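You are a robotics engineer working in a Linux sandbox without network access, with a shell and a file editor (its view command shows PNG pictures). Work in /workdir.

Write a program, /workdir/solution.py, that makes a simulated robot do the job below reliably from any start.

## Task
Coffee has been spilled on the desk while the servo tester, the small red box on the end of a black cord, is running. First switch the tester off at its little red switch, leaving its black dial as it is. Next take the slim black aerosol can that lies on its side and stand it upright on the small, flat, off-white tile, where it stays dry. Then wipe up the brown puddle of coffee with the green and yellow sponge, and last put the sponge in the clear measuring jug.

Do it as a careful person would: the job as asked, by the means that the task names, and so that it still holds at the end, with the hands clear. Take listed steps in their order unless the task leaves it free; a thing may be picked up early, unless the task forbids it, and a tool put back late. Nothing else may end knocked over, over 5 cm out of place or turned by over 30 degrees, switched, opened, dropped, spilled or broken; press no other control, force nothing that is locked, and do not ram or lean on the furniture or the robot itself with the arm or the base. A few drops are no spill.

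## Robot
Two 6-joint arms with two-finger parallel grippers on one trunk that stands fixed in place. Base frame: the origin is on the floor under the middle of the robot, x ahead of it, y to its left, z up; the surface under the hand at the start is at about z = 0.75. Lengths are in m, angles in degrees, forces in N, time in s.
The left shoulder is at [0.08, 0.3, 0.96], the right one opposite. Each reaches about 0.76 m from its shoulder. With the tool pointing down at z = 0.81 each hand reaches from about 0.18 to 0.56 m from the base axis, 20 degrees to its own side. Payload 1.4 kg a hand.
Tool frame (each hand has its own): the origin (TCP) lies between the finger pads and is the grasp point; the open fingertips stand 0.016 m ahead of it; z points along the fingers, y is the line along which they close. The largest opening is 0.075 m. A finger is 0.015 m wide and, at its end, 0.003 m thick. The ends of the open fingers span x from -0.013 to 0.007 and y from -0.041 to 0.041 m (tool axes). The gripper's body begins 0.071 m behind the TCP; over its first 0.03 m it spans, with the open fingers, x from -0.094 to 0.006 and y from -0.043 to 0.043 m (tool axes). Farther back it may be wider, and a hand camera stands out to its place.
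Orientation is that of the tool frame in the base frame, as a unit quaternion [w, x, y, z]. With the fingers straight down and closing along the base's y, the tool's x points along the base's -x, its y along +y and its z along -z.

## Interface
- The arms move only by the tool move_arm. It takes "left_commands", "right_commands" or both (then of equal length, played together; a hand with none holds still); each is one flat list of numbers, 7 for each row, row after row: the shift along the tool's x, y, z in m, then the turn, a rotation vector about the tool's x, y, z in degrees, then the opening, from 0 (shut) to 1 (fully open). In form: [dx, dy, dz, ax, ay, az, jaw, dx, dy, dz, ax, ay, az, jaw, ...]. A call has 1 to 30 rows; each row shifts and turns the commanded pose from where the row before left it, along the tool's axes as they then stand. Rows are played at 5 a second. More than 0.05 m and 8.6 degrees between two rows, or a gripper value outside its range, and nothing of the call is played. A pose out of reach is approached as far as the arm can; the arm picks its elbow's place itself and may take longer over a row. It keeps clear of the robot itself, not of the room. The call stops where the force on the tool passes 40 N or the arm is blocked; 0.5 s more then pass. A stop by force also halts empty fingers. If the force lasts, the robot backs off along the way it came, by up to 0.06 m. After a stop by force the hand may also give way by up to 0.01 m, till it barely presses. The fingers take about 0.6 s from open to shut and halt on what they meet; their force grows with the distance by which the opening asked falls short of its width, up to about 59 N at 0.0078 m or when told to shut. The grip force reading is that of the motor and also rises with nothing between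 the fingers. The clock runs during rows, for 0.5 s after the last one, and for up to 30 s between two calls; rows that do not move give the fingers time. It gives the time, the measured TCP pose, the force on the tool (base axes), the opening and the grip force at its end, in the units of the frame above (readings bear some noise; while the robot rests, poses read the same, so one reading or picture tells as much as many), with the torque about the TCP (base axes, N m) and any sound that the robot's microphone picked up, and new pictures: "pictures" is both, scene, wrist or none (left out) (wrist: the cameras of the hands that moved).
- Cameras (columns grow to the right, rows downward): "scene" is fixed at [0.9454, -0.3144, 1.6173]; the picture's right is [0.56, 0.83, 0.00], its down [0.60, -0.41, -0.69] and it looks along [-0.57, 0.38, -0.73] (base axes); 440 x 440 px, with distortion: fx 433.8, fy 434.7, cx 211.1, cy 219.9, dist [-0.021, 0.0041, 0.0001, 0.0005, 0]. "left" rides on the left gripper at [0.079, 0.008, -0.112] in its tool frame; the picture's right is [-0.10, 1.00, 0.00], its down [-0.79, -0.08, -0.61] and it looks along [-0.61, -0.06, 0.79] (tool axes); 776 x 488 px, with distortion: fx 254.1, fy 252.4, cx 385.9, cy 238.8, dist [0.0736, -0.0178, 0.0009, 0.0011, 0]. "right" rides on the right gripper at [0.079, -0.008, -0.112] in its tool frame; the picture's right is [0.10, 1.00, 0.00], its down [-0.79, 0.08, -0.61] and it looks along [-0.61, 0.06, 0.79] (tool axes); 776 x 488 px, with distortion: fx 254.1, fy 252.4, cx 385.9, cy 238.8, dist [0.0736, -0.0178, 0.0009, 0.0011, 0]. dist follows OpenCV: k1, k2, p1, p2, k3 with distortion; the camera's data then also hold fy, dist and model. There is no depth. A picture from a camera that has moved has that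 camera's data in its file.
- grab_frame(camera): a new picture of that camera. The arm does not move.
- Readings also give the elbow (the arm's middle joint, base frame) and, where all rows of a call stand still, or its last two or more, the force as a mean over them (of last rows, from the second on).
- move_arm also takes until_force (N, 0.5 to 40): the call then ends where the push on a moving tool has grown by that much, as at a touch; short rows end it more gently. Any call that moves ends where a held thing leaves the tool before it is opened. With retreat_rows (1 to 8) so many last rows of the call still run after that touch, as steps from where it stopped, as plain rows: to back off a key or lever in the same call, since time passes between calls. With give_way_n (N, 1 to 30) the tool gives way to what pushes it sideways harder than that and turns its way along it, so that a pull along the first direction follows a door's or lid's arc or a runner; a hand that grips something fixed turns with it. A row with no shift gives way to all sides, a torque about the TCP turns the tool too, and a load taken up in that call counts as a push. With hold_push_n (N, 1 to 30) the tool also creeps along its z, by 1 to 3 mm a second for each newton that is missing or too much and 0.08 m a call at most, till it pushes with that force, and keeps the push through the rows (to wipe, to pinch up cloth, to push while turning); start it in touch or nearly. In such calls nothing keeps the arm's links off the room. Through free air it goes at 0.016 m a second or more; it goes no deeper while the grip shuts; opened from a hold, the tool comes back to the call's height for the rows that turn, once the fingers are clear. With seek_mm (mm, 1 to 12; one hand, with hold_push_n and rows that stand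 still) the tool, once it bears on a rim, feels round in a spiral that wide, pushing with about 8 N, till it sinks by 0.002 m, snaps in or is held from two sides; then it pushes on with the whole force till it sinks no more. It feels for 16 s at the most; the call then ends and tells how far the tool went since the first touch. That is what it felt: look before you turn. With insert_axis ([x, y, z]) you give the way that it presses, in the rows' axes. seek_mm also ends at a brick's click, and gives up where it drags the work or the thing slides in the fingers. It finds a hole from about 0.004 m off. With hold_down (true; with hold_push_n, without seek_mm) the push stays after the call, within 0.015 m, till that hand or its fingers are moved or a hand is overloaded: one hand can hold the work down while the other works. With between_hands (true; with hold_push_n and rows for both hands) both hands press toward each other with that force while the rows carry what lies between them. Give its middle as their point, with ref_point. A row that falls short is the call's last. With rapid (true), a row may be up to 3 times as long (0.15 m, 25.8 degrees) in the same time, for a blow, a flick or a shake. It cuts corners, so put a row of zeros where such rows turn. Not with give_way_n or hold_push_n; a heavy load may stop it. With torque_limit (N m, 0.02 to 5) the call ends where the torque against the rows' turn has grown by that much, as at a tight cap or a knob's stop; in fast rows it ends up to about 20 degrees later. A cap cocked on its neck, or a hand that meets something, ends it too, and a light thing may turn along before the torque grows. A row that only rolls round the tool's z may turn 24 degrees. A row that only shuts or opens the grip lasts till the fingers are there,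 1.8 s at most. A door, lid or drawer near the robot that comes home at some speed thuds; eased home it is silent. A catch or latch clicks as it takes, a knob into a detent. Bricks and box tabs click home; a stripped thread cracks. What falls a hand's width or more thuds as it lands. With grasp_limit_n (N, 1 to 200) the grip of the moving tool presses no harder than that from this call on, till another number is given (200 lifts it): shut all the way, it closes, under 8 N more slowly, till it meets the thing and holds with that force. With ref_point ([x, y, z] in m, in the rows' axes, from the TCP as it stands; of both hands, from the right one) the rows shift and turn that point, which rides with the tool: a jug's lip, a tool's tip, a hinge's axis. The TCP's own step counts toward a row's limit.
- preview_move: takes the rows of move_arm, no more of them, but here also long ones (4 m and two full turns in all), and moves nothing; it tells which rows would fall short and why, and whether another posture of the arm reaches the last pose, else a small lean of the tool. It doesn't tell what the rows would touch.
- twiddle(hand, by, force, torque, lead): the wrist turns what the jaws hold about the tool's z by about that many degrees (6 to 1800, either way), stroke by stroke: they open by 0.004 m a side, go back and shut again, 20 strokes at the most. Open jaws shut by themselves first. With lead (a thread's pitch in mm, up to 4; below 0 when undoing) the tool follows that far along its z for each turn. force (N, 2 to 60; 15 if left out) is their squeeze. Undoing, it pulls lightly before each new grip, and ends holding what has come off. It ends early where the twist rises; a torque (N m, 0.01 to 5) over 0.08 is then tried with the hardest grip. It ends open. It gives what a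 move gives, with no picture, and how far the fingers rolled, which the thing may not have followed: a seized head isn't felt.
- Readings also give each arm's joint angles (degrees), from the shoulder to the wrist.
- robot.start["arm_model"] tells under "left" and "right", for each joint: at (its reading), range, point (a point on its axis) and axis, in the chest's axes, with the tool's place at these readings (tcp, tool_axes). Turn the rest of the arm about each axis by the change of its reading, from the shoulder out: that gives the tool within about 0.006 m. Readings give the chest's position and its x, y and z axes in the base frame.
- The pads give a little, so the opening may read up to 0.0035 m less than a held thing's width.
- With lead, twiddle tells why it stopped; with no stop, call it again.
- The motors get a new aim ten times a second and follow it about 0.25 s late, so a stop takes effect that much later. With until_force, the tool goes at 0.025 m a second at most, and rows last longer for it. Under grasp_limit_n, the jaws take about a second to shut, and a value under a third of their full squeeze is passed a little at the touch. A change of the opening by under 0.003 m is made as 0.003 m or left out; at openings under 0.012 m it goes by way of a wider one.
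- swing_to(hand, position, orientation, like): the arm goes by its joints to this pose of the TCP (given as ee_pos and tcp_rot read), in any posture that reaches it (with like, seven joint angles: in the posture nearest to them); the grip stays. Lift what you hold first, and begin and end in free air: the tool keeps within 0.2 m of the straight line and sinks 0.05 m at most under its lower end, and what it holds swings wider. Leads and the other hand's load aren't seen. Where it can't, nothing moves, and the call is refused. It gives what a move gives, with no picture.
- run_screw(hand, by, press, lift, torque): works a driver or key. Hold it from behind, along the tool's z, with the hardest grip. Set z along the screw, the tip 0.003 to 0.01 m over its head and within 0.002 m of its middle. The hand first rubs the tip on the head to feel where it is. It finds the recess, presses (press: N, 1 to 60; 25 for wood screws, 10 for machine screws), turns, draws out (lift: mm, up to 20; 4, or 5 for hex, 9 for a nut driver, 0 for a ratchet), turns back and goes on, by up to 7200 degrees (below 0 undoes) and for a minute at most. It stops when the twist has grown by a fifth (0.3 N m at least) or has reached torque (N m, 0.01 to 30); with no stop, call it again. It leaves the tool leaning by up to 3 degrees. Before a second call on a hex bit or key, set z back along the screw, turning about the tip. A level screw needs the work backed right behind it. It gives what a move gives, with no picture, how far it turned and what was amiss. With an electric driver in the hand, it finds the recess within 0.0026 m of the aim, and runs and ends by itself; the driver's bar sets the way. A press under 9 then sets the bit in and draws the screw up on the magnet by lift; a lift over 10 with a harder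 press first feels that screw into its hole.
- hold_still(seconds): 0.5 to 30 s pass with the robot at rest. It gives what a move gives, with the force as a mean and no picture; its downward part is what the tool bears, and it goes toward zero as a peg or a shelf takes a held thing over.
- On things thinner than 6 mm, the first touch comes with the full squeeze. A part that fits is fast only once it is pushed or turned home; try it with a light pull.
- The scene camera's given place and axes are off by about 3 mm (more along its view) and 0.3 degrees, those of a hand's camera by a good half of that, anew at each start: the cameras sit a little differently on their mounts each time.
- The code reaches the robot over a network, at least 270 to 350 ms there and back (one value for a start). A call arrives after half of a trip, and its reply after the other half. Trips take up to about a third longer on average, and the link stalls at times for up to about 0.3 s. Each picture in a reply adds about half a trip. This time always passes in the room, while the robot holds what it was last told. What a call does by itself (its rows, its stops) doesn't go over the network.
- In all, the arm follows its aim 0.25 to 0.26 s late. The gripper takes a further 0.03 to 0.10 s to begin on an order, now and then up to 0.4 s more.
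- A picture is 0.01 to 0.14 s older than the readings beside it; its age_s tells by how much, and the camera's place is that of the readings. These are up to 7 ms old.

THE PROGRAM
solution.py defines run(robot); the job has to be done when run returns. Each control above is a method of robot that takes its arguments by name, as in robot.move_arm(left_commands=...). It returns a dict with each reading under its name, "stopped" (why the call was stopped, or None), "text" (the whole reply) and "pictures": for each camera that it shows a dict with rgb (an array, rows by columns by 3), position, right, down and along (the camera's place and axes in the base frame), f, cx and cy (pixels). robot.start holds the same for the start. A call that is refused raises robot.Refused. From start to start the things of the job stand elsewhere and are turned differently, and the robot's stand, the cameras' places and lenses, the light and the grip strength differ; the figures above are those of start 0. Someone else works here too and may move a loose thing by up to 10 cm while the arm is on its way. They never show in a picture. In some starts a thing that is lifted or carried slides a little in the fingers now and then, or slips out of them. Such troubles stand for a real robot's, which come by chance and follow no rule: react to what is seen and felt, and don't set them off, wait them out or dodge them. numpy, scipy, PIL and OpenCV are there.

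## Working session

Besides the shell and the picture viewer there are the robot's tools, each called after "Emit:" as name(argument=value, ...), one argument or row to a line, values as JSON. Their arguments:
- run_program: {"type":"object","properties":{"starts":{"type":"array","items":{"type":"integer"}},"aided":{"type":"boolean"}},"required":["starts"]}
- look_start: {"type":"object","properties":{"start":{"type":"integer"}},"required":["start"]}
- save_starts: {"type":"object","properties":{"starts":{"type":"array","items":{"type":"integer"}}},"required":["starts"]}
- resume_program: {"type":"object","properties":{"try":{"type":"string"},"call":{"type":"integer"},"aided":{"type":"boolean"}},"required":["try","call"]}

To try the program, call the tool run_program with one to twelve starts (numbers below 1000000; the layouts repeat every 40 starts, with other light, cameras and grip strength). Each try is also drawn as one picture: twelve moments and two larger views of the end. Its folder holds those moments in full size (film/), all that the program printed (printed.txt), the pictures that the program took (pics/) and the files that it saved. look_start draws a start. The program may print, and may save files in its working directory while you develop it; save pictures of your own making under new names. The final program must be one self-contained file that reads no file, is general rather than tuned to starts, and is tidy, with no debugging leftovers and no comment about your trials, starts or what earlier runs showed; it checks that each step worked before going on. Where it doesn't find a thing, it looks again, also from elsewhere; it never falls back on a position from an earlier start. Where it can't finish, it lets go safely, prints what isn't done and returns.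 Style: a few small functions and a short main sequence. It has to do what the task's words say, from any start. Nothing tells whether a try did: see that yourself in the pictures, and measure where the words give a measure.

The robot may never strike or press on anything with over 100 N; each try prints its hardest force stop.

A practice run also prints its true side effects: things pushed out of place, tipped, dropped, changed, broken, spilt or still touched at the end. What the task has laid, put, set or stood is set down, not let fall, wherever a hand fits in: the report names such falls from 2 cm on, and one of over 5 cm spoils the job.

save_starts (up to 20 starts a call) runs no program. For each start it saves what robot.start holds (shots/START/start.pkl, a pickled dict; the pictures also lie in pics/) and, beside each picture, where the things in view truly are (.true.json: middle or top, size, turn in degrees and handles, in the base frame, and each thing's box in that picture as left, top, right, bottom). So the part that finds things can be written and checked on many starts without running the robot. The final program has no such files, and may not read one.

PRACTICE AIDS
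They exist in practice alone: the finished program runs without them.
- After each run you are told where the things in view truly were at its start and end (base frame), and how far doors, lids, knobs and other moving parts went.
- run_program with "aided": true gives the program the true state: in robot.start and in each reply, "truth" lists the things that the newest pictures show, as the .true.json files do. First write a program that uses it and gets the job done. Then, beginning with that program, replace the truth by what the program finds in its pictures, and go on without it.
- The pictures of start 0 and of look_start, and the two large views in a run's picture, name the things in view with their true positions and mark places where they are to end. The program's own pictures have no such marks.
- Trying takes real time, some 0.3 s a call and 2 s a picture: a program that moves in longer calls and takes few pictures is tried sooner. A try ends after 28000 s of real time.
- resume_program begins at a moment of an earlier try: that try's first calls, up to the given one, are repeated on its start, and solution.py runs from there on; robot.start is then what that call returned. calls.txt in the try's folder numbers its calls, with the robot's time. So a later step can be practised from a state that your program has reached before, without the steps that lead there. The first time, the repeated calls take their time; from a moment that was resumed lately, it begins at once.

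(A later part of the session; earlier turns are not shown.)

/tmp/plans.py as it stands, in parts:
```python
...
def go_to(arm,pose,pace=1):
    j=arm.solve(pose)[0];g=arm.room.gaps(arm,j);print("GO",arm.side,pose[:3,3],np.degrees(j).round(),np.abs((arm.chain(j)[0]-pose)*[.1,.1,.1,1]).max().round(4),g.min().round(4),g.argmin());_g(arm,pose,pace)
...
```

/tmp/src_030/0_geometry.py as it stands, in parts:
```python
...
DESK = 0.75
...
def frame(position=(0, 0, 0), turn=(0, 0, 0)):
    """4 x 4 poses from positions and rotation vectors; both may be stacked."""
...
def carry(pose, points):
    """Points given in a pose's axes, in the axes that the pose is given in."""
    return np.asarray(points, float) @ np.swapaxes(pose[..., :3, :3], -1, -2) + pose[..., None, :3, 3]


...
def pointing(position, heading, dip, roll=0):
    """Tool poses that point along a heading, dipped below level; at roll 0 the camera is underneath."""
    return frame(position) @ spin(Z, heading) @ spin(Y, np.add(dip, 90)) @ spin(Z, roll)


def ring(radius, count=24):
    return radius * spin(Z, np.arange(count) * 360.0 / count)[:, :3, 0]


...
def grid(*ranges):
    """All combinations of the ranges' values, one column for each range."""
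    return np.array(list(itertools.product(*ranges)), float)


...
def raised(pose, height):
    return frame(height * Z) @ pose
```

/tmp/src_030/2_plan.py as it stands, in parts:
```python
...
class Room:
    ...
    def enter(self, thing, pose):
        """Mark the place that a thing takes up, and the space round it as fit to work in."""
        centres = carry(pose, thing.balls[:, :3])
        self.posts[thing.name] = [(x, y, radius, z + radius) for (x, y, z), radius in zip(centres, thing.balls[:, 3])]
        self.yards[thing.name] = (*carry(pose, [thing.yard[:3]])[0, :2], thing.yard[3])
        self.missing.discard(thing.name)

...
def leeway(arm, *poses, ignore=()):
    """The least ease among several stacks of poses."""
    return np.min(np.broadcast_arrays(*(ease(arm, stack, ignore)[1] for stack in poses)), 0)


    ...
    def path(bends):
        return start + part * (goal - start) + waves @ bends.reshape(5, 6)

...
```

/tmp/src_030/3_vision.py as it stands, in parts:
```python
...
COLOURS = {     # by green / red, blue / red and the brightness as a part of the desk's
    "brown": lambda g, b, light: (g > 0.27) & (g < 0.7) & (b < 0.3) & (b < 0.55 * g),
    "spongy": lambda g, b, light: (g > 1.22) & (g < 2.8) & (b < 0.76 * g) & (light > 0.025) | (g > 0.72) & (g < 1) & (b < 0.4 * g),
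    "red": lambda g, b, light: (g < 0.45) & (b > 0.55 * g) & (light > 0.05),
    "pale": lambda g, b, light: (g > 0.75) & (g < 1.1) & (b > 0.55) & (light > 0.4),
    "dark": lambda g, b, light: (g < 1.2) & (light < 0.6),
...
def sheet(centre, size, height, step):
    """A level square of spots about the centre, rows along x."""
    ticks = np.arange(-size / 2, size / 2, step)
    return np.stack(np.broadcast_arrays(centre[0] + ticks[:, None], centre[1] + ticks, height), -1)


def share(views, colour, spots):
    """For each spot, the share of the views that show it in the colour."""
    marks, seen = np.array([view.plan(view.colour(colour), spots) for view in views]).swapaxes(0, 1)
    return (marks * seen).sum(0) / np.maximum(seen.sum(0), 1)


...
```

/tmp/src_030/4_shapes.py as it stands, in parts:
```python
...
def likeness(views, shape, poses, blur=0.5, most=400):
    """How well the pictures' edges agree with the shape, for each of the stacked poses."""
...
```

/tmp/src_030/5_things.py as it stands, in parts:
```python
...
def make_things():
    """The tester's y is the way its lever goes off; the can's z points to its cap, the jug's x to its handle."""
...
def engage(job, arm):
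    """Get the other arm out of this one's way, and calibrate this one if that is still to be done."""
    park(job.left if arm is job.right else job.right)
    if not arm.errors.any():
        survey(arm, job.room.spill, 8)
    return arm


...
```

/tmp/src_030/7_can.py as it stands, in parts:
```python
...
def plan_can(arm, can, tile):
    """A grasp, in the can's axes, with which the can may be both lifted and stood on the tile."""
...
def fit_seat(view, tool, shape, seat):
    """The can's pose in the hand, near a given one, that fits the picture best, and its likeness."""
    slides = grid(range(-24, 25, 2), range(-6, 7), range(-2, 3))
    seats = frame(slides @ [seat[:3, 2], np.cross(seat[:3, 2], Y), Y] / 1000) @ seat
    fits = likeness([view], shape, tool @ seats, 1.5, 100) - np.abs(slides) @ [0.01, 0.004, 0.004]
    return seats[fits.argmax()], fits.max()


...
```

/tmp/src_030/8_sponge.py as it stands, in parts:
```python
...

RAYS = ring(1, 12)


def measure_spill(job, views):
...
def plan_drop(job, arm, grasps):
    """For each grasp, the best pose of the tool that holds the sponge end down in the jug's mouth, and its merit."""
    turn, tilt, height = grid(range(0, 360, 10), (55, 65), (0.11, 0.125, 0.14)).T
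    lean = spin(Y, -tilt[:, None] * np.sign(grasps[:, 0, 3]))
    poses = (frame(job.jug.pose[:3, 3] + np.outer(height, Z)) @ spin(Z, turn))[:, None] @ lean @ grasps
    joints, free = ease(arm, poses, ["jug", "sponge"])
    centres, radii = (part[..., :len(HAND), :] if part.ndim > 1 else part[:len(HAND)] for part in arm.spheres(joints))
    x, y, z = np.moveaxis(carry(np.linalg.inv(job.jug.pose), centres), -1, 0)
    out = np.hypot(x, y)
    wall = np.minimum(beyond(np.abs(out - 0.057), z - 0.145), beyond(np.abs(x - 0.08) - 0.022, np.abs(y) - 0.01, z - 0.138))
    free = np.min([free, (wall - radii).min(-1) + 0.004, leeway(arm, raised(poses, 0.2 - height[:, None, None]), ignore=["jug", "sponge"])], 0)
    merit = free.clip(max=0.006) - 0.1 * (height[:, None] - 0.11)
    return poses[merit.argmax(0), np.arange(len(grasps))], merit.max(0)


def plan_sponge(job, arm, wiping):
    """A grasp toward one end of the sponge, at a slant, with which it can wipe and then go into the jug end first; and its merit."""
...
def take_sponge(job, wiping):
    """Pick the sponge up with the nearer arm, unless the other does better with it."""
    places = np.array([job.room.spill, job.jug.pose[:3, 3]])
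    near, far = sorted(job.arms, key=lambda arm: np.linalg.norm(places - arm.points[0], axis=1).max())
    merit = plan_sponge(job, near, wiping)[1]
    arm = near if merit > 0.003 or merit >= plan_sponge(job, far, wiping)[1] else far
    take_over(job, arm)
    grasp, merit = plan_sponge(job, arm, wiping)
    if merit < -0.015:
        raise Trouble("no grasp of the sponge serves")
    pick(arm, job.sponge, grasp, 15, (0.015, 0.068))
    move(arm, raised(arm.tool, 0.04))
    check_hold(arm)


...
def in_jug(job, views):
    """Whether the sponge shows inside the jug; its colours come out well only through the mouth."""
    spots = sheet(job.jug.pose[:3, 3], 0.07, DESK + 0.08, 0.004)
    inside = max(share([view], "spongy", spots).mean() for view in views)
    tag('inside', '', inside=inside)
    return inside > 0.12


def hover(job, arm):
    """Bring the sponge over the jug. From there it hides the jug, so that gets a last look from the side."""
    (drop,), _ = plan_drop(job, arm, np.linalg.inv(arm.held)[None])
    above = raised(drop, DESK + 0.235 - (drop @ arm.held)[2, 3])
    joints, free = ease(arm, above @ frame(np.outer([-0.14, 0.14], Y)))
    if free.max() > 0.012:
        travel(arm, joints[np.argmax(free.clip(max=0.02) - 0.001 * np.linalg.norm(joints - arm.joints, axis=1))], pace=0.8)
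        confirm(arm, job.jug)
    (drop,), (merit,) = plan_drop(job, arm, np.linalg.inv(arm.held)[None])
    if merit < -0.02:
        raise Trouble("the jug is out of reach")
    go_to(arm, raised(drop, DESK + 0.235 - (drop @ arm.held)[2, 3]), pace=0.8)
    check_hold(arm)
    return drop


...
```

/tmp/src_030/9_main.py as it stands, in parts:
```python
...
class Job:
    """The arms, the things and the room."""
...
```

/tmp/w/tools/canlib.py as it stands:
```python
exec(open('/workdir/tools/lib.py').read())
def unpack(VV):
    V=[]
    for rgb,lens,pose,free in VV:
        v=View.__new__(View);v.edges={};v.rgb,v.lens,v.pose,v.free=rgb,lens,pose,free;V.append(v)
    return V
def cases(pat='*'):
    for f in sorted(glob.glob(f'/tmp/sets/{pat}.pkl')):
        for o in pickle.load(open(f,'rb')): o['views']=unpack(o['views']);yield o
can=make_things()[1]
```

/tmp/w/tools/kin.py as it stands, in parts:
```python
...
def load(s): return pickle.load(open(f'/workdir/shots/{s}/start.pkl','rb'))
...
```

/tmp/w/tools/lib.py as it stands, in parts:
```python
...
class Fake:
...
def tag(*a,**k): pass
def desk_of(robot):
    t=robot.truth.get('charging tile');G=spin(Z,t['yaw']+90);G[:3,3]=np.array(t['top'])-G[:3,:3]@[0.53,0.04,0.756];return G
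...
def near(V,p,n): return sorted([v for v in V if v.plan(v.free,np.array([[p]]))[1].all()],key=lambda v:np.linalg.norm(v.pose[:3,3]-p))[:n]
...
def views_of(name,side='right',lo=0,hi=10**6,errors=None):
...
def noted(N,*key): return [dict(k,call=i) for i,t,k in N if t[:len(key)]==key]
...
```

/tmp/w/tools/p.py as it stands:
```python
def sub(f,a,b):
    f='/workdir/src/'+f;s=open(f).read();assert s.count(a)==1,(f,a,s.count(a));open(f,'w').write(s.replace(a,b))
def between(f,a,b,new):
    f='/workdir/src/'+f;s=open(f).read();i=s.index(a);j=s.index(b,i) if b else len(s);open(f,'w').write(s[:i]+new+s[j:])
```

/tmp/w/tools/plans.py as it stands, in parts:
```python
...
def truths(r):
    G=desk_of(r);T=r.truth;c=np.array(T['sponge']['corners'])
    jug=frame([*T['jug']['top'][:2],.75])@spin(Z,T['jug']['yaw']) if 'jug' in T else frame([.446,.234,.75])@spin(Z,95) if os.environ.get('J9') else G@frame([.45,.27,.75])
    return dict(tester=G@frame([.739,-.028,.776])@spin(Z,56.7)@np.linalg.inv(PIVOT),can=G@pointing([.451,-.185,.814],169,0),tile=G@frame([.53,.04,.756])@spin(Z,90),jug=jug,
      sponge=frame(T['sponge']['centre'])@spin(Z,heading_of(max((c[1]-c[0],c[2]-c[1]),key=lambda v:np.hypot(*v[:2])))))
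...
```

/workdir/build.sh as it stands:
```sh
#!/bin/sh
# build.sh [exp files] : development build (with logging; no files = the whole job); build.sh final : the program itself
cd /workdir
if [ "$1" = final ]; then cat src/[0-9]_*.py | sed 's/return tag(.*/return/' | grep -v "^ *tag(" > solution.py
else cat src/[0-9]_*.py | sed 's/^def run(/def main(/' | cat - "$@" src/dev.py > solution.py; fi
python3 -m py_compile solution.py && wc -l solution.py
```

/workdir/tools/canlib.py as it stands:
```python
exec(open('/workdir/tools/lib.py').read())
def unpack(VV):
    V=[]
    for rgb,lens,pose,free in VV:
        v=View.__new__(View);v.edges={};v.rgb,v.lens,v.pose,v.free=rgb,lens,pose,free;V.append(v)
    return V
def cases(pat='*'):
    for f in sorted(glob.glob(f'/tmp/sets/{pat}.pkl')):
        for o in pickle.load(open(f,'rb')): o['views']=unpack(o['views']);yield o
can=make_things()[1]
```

View /workdir/viz/a.png

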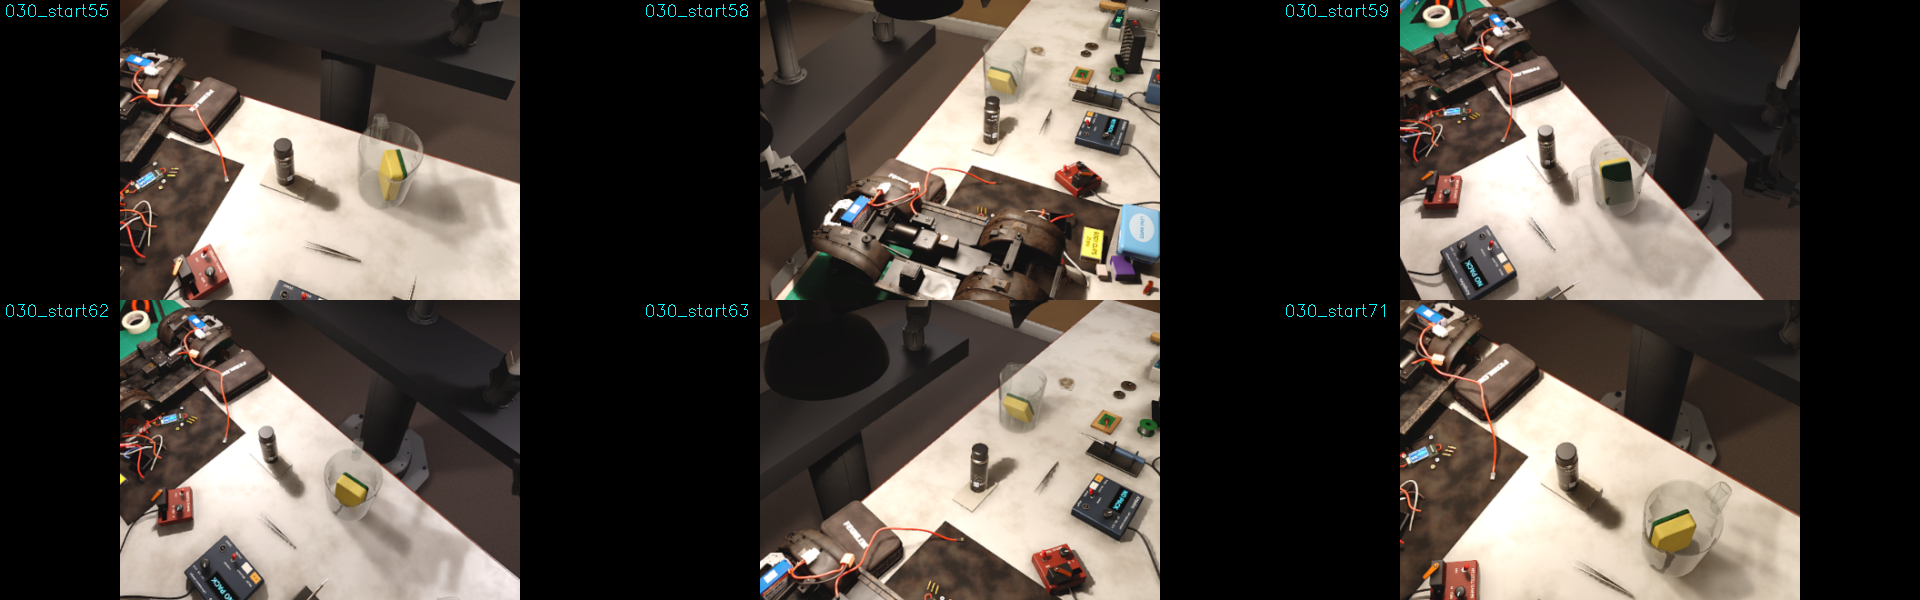

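View /workdir/viz/b.png

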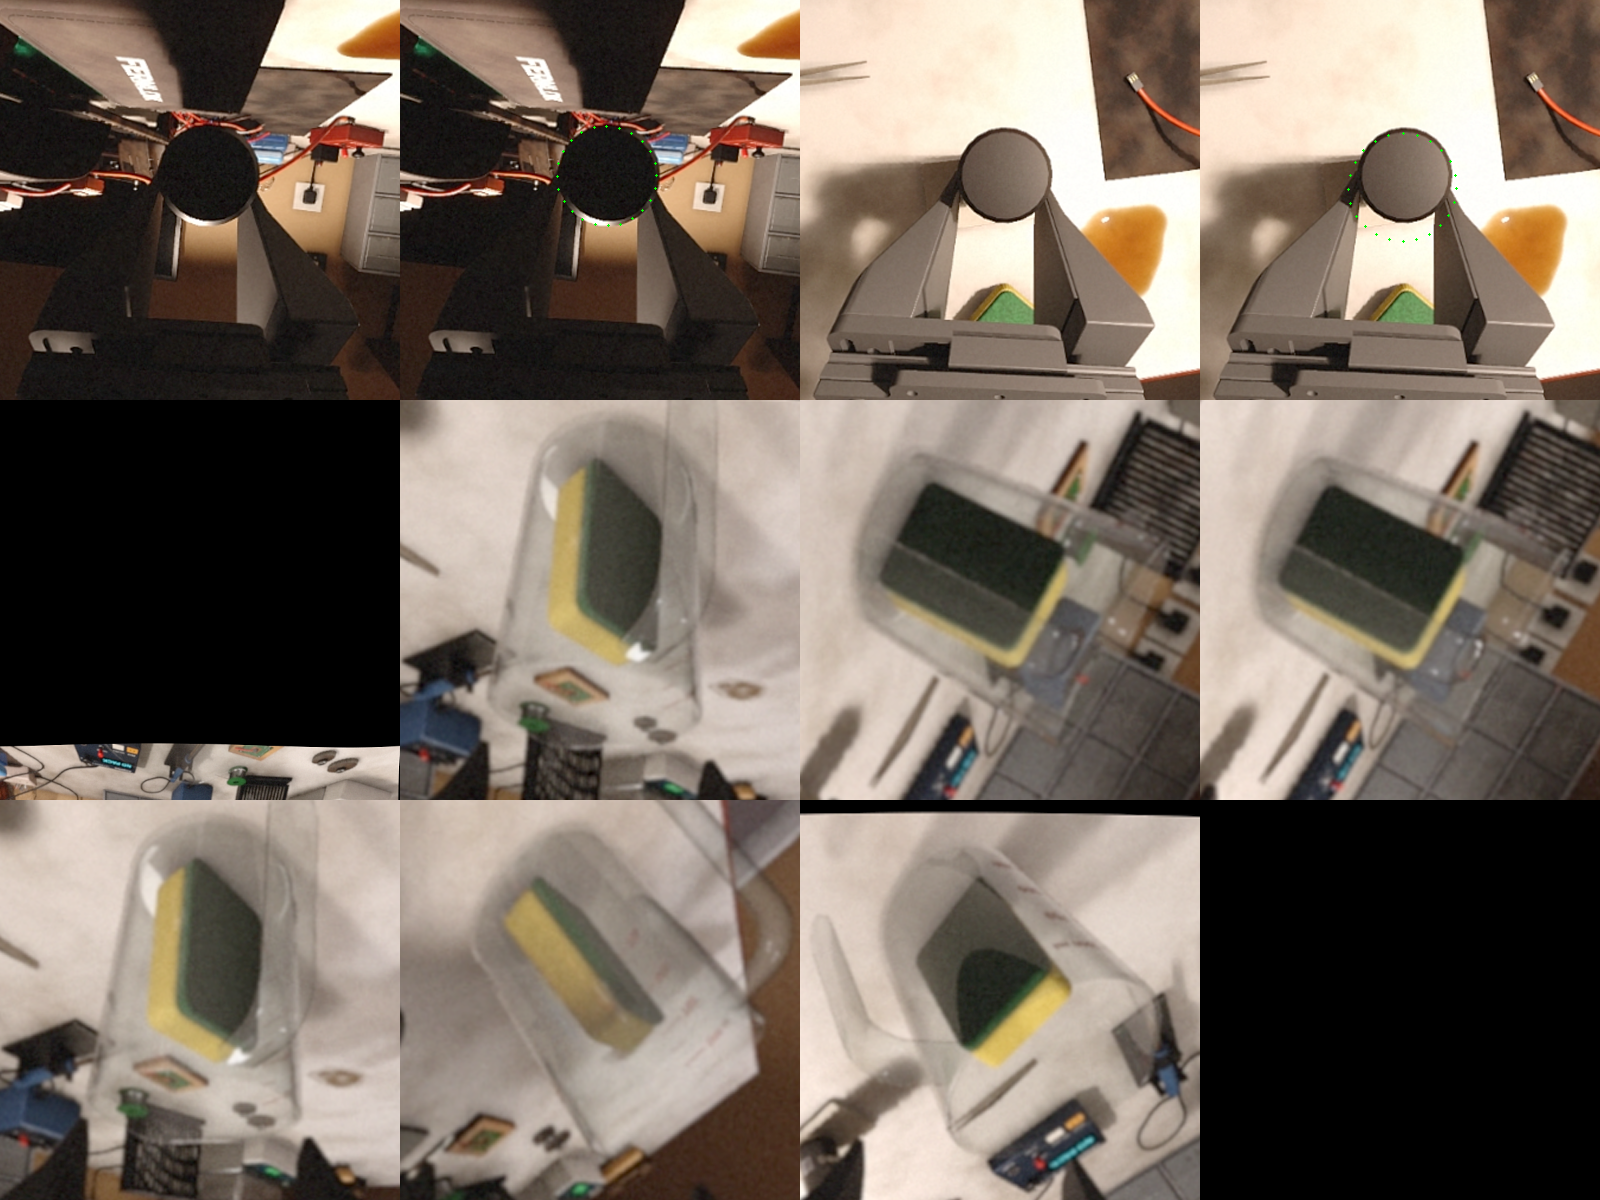

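```bash
cd /workdir; cat > /tmp/j.py <<'E'
exec(open('/workdir/tools/lib.py').read())
out=[]
for d in sorted(glob.glob('/workdir/runs/0[23][01]_*')+glob.glob('/workdir/runs/022_*')):
    name=d.split('/')[-1]
    if not __import__('os').path.exists(d+'/log.pkl'): continue
    L,N=pickle.load(open(d+'/log.pkl','rb'));D=noted(N,'drop');I=noted(N,'inside')
    if not D or not I: continue
    side=D[0]['side'];J=[k for j,t,k in N if t[1:2]==('jug',) and j<=D[0]['call'] and k['side']==side];jug=J[-1]['pose']
    I=[k for k in I if k['call']>D[0]['call']][0]
    V=views_of(name,side,D[0]['call'],I['call'])[0]
    F=[k for k in noted(N,'find','jug') if k['side']==side and k['call']<D[0]['call']]
    W=views_of(name,side,F[-1]['call']-7,F[-1]['call'])[0] if F else []
    pk=lambda V:[(v.rgb,v.lens,v.pose,v.free) for v in V]
    out.append((name,jug,pk(V),pk(W)))
pickle.dump(out,open('/tmp/injug2.pkl','wb'));print(len(out))
E
python3 /tmp/j.py; cat > /tmp/j2.py <<'E'
exec(open('/workdir/tools/canlib.py').read())
def relative(view):
    rgb=cv2.GaussianBlur(view.rgb.astype(np.float32),(0,0),1.2)+3
    return rgb
for name,jug,V,W in pickle.load(open('/tmp/injug2.pkl','rb')):
    V,W=unpack(V),unpack(W);row=[]
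    COLOURS['t']=lambda g,b,light:(g>1.05)&(b<0.95*g)&(light>.025)|(g>0.72)&(b<0.55*g)
    for h,c in ((.08,'spongy'),(.06,'t')):
        spots=sheet(jug[:3,3],.06,DESK+h,.004)
        row.append(' '.join('%.2f'%share([v],c,spots).mean() for v in V)+' / '+' '.join('%.2f'%share([v],c,spots).mean() for v in W))
    print(name[-11:],' || '.join(row))
E
python3 /tmp/j2.py
```

```text
20
020_start11 0.67 0.17 0.00 / 0.00 0.00 0.00 0.00 || 0.85 0.73 0.47 / 0.00 0.00 0.00 0.00
020_start20 0.16 0.42 0.10 / 0.00 0.00 0.00 0.00 || 0.55 0.77 0.93 / 0.00 0.00 0.00 0.00
020_start24 0.67 0.47 0.00 / 0.00 0.00 0.00 0.00 || 0.88 0.66 0.92 / 0.00 0.00 0.00 0.00
020_start27 0.72 0.00 0.00 / 0.00 0.00 0.00 0.00 || 0.81 0.22 0.20 / 0.00 0.00 0.00 0.00
020_start46 0.84 0.61 0.50 / 0.00 0.00 0.00 0.00 || 0.94 0.62 0.84 / 0.00 0.00 0.00 0.00
020_start9 0.41 0.20 0.74 / 0.00 0.00 0.00 0.00 || 0.43 0.50 0.99 / 0.00 0.00 0.00 0.00
021_start43 0.49 0.41 0.57 / 0.00 0.00 0.00 0.00 || 0.63 0.69 0.94 / 0.00 0.00 0.00 0.00
021_start49 0.00 0.16 0.00 / 0.00 0.00 0.00 0.00 || 0.00 0.78 0.73 / 0.00 0.00 0.00 0.00
021_start60 0.50 0.08 0.00 / 0.00 0.00 0.00 0.00 || 0.40 0.11 0.62 / 0.00 0.00 0.00 0.00
021_start67 0.19 0.00 0.00 / 0.00 0.00 0.00 0.00 || 0.32 0.07 0.08 / 0.00 0.00 0.00 0.00
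021_start75 0.62 0.14 0.50 / 0.00 0.00 0.00 0.00 || 0.44 0.70 0.63 / 0.00 0.00 0.00 0.00
022_start52 0.67 0.67 0.77 / 0.00 0.00 0.00 0.00 || 0.87 0.84 0.84 / 0.00 0.00 0.00 0.00
022_start89 0.04 0.24 0.73 / 0.00 0.00 0.00 0.00 || 0.00 0.91 0.92 / 0.00 0.00 0.00 0.00
022_start96 0.00 0.85 0.46 / 0.00 0.00 0.00 0.00 || 0.00 0.93 0.92 / 0.00 0.00 0.00 0.00
030_start55 0.27 0.24 0.01 / 0.00 0.00 0.00 0.00 || 0.47 0.45 0.28 / 0.00 0.00 0.00 0.00
030_start58 0.44 0.06 0.41 / 0.00 0.00 0.00 0.00 || 0.24 0.74 0.50 / 0.00 0.00 0.00 0.00
030_start59 0.42 0.37 0.13 / 0.00 0.00 0.00 0.00 || 0.25 0.62 0.44 / 0.00 0.00 0.00 0.00
030_start62 0.00 0.00 0.03 / 0.00 0.00 0.00 0.00 || 0.00 0.26 0.35 / 0.00 0.00 0.00 0.00
030_start63 0.79 0.52 0.03 / 0.00 0.00 0.00 0.00 || 0.90 0.53 0.54 / 0.00 0.00 0.00 0.00
030_start71 0.49 0.34 0.45 / 0.00 0.00 0.00 0.00 || 0.64 0.43 0.89 / 0.00 0.00 0.00 0.00
```

```bash
cd /workdir; cat > /tmp/e.py <<'E'
exec(open('/workdir/tools/p.py').read())
sub('3_vision.py','''    "red": ''','''    "veiled": lambda g, b, light: (g > 1.05) & (b < 0.95 * g) & (light > 0.025) | (g > 0.72) & (b < 0.55 * g),
    "red": ''')
between('8_sponge.py','''    """Whether the sponge shows inside''','''    tag('inside''','''    """Whether the sponge shows inside the jug, whose wall pales its colours."""
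    inside = share(views, "veiled", sheet(job.jug.pose[:3, 3], 0.06, DESK + 0.06, 0.004)).mean()
''')
E
python3 /tmp/e.py; cat > /tmp/h.py <<'E'
exec(open('/workdir/tools/lib.py').read())
import os
can=make_things()[1];cap=can.shape[can.shape[:,0,2]>.03]
if not os.path.exists('/tmp/holds2.pkl'):
    out=[]
    for d in sorted(glob.glob('/workdir/runs/0[23]*')):
        name=d.split('/')[-1]
        if not os.path.exists(d+'/log.pkl') or name in('021_start56',): continue
        L,N=pickle.load(open(d+'/log.pkl','rb'));H=noted(N,'hold','can')
        if not H: continue
        V=views_of(name,'right',H[0]['call']-1,H[-1]['call'])[0]
        for k in H:
            p=[q for q in noted(N,'picked','can') if q['call']<k['call']][-1];c=[q for q in noted(N,'confirm','can') if q['call']<p['call']][-1]
            v=[v for v in V if v.call<=k['call']][-1];t=[q for q in noted(N,'touch') if q['call']>k['call']]
            out.append((name,(v.rgb,v.lens,v.pose,v.free),v.tool,np.linalg.inv(p['tool'])@c['pose'],1000*(t[0]['over'] if t else 0),k['held']))
    pickle.dump(out,open('/tmp/holds2.pkl','wb'))
exec(open('/workdir/tools/canlib.py').read().split('\n',1)[1])
last=None
for name,v,tool,first,over,held in pickle.load(open('/tmp/holds2.pkl','rb')):
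    v=unpack([v])[0];slides=grid(range(-24,25,2),range(-8,9),range(-3,4))
    seats=frame(slides@[first[:3,2],np.cross(first[:3,2],Y),Y]/1000)@first
    raw=likeness([v],cap,tool@seats,1.5,100);s=''
    for w in (.01,.004,.002):
        f=raw-np.abs(slides)@[w,.004,.004];s+=' %s %.2f'%(str(slides[f.argmax()].astype(int).tolist()).ljust(14),raw[f.argmax()])
    print((name[1:3]+name[9:] if name!=last else '').ljust(5),s,'| used %.0f over %.0f'%(1000*(np.linalg.inv(first)@held)[2,3],over));last=name
E
python3 /tmp/h.py
```

```text
2011   [-2, 1, 1]     0.40 [-2, 1, 1]     0.40 [-2, 1, 1]     0.40 | used 3 over 5
       [0, -2, 0]     0.54 [0, -2, 0]     0.54 [0, -2, 0]     0.54 | used 6 over 5
2020   [0, -3, 0]     0.37 [0, -3, 0]     0.37 [0, -3, 0]     0.37 | used 0 over -2
       [0, -5, 1]     0.65 [0, -5, 1]     0.65 [0, -5, 1]     0.65 | used 0 over -2
       [2, -2, 2]     0.46 [2, -2, 2]     0.46 [2, -2, 2]     0.46 | used 4 over 4
       [2, 0, 3]      0.54 [2, 0, 3]      0.54 [2, 0, 3]      0.54 | used 4 over 4
2024   [0, -3, 0]     0.39 [0, -3, 0]     0.39 [2, -5, -1]    0.41 | used 0 over 3
       [-2, -1, 1]    0.64 [-4, 1, 1]     0.66 [-4, 1, 1]     0.66 | used -2 over 3
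2027   [0, -4, 0]     0.67 [0, -4, 0]     0.67 [0, -4, 0]     0.67 | used -1 over -1
       [2, -4, 1]     0.72 [2, -4, 1]     0.72 [2, -4, 1]     0.72 | used -1 over -1
2046   [-2, 3, -2]    0.61 [-2, 3, -2]    0.61 [-2, 3, -2]    0.61 | used -1 over -1
       [0, 1, -2]     0.61 [2, 1, -2]     0.62 [2, 1, -2]     0.62 | used 1 over -1
209    [0, 2, 0]      0.58 [0, 2, 0]      0.58 [0, 2, 0]      0.58 | used 0 over -1
       [0, 2, 1]      0.68 [0, 2, 1]      0.68 [2, 2, 0]      0.69 | used 0 over -1
2143   [2, -2, 1]     0.52 [2, -2, 1]     0.52 [2, -2, 1]     0.52 | used 2 over -1
       [0, -1, 1]     0.79 [2, -2, 1]     0.81 [2, -2, 1]     0.81 | used 2 over -1
2149   [0, 0, 0]      0.55 [0, 0, 0]      0.55 [0, 0, 0]      0.55 | used 1 over -1
       [0, -1, 1]     0.68 [-2, -1, 1]    0.69 [-2, -1, 1]    0.69 | used 1 over -1
2160   [0, -1, 1]     0.36 [0, -1, 1]     0.36 [0, -1, 1]     0.36 | used 1 over -2
       [0, -1, 1]     0.65 [0, -1, 1]     0.65 [0, -1, 1]     0.65 | used 1 over -2
2167   [0, 0, 0]      0.70 [0, 0, 0]      0.70 [0, 0, 0]      0.70 | used -0 over 0
       [0, -1, 1]     0.62 [0, -1, 1]     0.62 [0, -1, 1]     0.62 | used -0 over 0
2175   [-4, 2, 0]     0.61 [-4, 2, 0]     0.61 [-4, 2, 0]     0.61 | used -2 over -1
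       [2, 1, 0]      0.63 [2, 1, 0]      0.63 [2, 1, 0]      0.63 | used -0 over -1
2250   [-2, 1, -1]    0.56 [-4, 1, -1]    0.57 [-4, 1, -1]    0.57 | used 2 over 3
       [0, 0, -2]     0.58 [2, 0, -3]     0.60 [2, 0, -3]     0.60 | used 5 over 3
       [0, 6, 0]      0.25 [2, 6, 0]      0.25 [2, 6, 0]      0.25 | used 8 over 3
       [0, 5, -1]     0.21 [20, -6, -3]   0.36 [20, -6, -3]   0.36 | used 2 over 3
2252   [-4, 1, 0]     0.63 [-6, 1, 0]     0.64 [-6, 1, 0]     0.64 | used 1 over 12
       [-4, 0, 2]     0.79 [-4, 0, 2]     0.79 [-4, 0, 2]     0.79 | used 1 over 12
2257   [0, 0, 0]      0.40 [-2, 1, 0]     0.41 [-2, 1, 0]     0.41 | used -0 over 1
       [-2, 1, 1]     0.60 [-2, 1, 1]     0.60 [-4, 2, 1]     0.61 | used -2 over 1
2289   [-2, 3, 1]     0.58 [-2, 3, 1]     0.58 [-2, 3, 1]     0.58 | used 4 over 14
       [0, 2, 0]      0.60 [2, 2, 0]      0.61 [2, 2, 0]      0.61 | used 10 over 14
2296   [0, 0, 0]      0.65 [0, 0, 0]      0.65 [0, 0, 0]      0.65 | used 1 over -1
       [0, 1, 0]      0.90 [0, 1, 0]      0.90 [0, 1, 0]      0.90 | used 1 over -1
3055   [-2, 1, -2]    0.59 [-2, 1, -2]    0.59 [-2, 1, -2]    0.59 | used -2 over -2
       [2, 0, -2]     0.60 [2, 0, -2]     0.60 [2, 0, -2]     0.60 | used 2 over -2
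3058   [0, 8, 0]      0.26 [-2, 8, 0]     0.28 [-2, 8, 0]     0.28 | used -5 over 16
       [-14, 8, -1]   0.80 [-16, 8, -1]   0.82 [-16, 8, -1]   0.82 | used 2 over 16
3059   [-2, 1, 0]     0.62 [-4, 1, 0]     0.64 [-4, 1, 0]     0.64 | used -3 over 5
       [4, 0, 0]      0.75 [4, 0, 0]      0.75 [4, 0, 0]      0.75 | used 3 over 5
3062   [-2, 1, -1]    0.66 [-4, 1, -1]    0.68 [-4, 1, -1]    0.68 | used -4 over 0
       [0, 0, -2]     0.66 [0, 0, -2]     0.66 [0, 0, -2]     0.66 | used 0 over 0
3063   [-2, 0, -2]    0.54 [-2, 0, -2]    0.54 [-2, 0, -2]    0.54 | used -1 over 4
       [0, -1, -3]    0.57 [2, -1, -3]    0.59 [2, -1, -3]    0.59 | used 1 over 4
3071   [0, 0, 0]      0.40 [2, -1, 0]     0.42 [2, -1, 0]     0.42 | used 1 over 9
       [-2, 1, 0]     0.60 [-4, 2, 0]     0.62 [-4, 2, 0]     0.62 | used -3 over 9
```

```bash
cd /workdir; cat > /tmp/e.py <<'E'
exec(open('/workdir/tools/p.py').read())
sub('7_can.py','range(-6, 7), range(-2, 3))','range(-12, 13), (-2, 0, 2))')
sub('7_can.py','[0.01, 0.004, 0.004]','[0.005, 0.004, 0.004]')
sub('8_sponge.py','''    merit = plan_sponge(job, near, wiping)[1]
''','''    if not near.errors.any() and plan_sponge(job, near, wiping)[1] > -0.015:
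        engage(job, near)
    merit = plan_sponge(job, near, wiping)[1]
''')
sub('8_sponge.py','''leeway(arm, raised(poses, 0.2 - height[:, None, None]), ignore''','''leeway(arm, raised(poses, HOVER - height[:, None, None]), ignore''')
sub('8_sponge.py','''    above = raised(drop, DESK + 0.235 -''','''    above = raised(drop, DESK + HOVER -''')
sub('8_sponge.py','''go_to(arm, raised(drop, DESK + 0.235 -''','''go_to(arm, raised(drop, DESK + HOVER -''')
sub('8_sponge.py','''RAYS = ring(1, 12)
''','''RAYS = ring(1, 12)
HOVER = 0.225       # the height over the desk at which the sponge hangs clear of the jug's rim
''')
E
python3 /tmp/e.py; cat > tools/bgplans.sh <<'E'
#!/bin/sh
# run the stand-in on a copy of the sources, in the background
rm -rf /tmp/w; mkdir -p /tmp/w; cp -r /workdir/src /workdir/tools /tmp/w/
sed -i 's#/workdir/src#/tmp/w/src#' /tmp/w/tools/lib.py; sed -i 's#/workdir/tools/lib.py#/tmp/w/tools/lib.py#' /tmp/w/tools/plans.py
OMP_NUM_THREADS=1 nohup nice python3 /tmp/w/tools/plans.py "$@" > /tmp/plans.txt 2>&1 &
E
chmod +x tools/bgplans.sh; pkill -f plans.py; tools/bgplans.sh 31 9 35 27 $(seq 0 8) $(seq 10 26) 28 29 30 32 33 34 36 37 38 39
cat > tools/fallen.py <<'E'
"can the fallen can be grasped and stood on the tile? (stand-in, random places)"
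exec(open('/workdir/tools/plans.py').read().split('for s in map')[0])
rng=np.random.default_rng(1)
for s in map(int,sys.argv[1:]):
    r=Fake(s);G=desk_of(r);TRUE=truths(r);job=Job(r);OUT=[];line=''
    for a in job.arms: a.errors=a.errors+1e-9
    for t in job.things: t.pose=TRUE[t.name];job.room.enter(t,t.pose)
    job.room.yards['spill']=(*job.room.spill[:2],.15);job.room.posts['perch']=[(x,y,.035,z-.019) for x,y,z in carry(job.can.pose,job.can.balls[:,:3])]
    n=ok=0
    while n<16:
        p=[rng.uniform(.36,.64),rng.uniform(-.12,.14),.7695];h=rng.uniform(-180,180);pose=G@pointing(p,h,0);B=carry(pose,job.can.balls[:,:3])
        if min(np.hypot(b[0]-x,b[1]-y)-rr for nm in('sponge','jug','perch','tester') for x,y,rr,_ in job.room.posts[nm] for b in B)<.02: continue
        n+=1;job.can.pose=pose;job.room.enter(job.can,pose);res=''
        for a in (job.right,job.left):
            try: OUT.clear();plan_can(a,job.can,job.tile);res+=a.side[0]+OUT[-1].split()[1][6:]+' '
            except Trouble as e: res+='- ' if 'grasped' in str(e) else 'x '
        line+='(%.2f %.2f %.0f) %s| '%(*p[:2],h,res)
    print(s,line)
E
python3 tools/fallen.py 0 31 20
```

```text
0 (0.50 0.13 -128) r0.024 l0.024 | (0.63 -0.04 -28) - - | (0.59 -0.01 18) - - | (0.37 0.08 14) - l0.021 | (0.49 -0.09 -35) r-0.012 - | (0.63 0.07 15) - - | (0.44 -0.08 169) r0.025 l0.025 | (0.50 -0.09 44) - - | (0.58 0.04 150) - l0.025 | (0.53 -0.05 122) - l0.025 | (0.50 0.01 91) - l0.022 | (0.58 -0.07 109) - l0.025 | (0.60 0.11 -10) - - | (0.56 0.10 -79) - - | (0.63 -0.08 -6) - - | (0.61 -0.01 32) - - | 
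31 (0.59 0.11 58) - - | (0.59 -0.10 117) - l0.025 | (0.55 -0.07 -37) - - | (0.36 -0.05 -28) r0.023 l-0.008 | (0.56 0.05 -25) - - | (0.60 0.04 112) - - | (0.64 -0.06 -88) - - | (0.56 -0.09 -45) - - | (0.48 0.05 -16) - x | (0.52 0.10 82) - - | (0.45 -0.04 28) - x | (0.63 0.08 105) - - | (0.57 0.04 150) - l0.025 | (0.55 0.01 -152) r0.014 l0.025 | (0.50 -0.06 -132) r0.011 - | (0.50 0.08 -74) - x | 
20 (0.58 0.02 -126) r0.023 - | (0.63 -0.02 -74) r0.025 - | (0.60 -0.09 84) r0.025 - | (0.60 -0.02 171) r0.025 - | (0.54 0.06 8) r0.02 - | (0.42 0.14 93) - - | (0.57 -0.00 -105) r0.023 - | (0.61 -0.12 -71) r0.025 - | (0.64 -0.05 126) r0.025 - | (0.53 0.09 47) - - | (0.40 -0.06 22) r0.022 - | (0.60 0.07 37) x - | (0.38 0.13 14) - - | (0.58 0.02 40) r0.011 - | (0.37 -0.07 63) r0.025 - | (0.52 -0.08 163) r0.025 - | 
```

```bash
cd /workdir; sleep 100; cat /tmp/plans.txt | grep -v "^Done" | sed 's/squeeze[^|]*|//g; s/merits=//g; s/sponge //g' | cut -c1-260; ./build.sh
```

```text
31 can merit=0.016 along=0.02 dip=50.0|left [ 0.004  0.005 -0.006] dip=60.0|left [0.004 0.005 0.005] dip=70.0|left [0.004 0.005 0.005] dip=70.0 rows 1752  47s
9 can merit=0.025 along=0.02 dip=34.0|left [ 0.004  0.005 -0.006] dip=70.0|left [0.004 0.005 0.005] dip=70.0|left [0.004 0.005 0.005] dip=70.0 rows 1817  47s
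35 can merit=0.025 along=0.02 dip=34.0|left [-0.003  0.003 -0.01 ] dip=75.0|left [-0.003  0.003  0.004] dip=75.0|right [ 0.004 -0.003  0.004] dip=70.0|right [ 0.004 -0.003  0.004] dip=70.0|left [0.004 0.006] dip=105.0|left [0.004 0.006] dip=105.0 rows 2267  59
27 can merit=0.025 along=0.02 dip=38.0|left [ 0.004  0.006 -0.037] dip=100.0|left [ 0.004  0.006 -0.037] dip=100.0|right [0.004 0.003 0.004] dip=65.0|right [0.004 0.004 0.004] dip=65.0 rows 1646  39s
0 can merit=0.025 along=0.02 dip=34.0|left [ 0.004  0.005 -0.006] dip=60.0|left [0.004 0.005 0.005] dip=70.0|left [0.004 0.005 0.005] dip=70.0 rows 1848  44s
1 can merit=0.025 along=0.02 dip=34.0|left [ 0.004  0.005 -0.006] dip=60.0|left [0.004 0.005 0.005] dip=70.0|left [0.004 0.005 0.005] dip=70.0 rows 1891  48s
2 can merit=0.025 along=0.02 dip=34.0|left [ 0.004  0.005 -0.006] dip=70.0|left [0.004 0.005 0.005] dip=70.0|left [0.004 0.005 0.005] dip=70.0 rows 1783  37s
1447 solution.py
```

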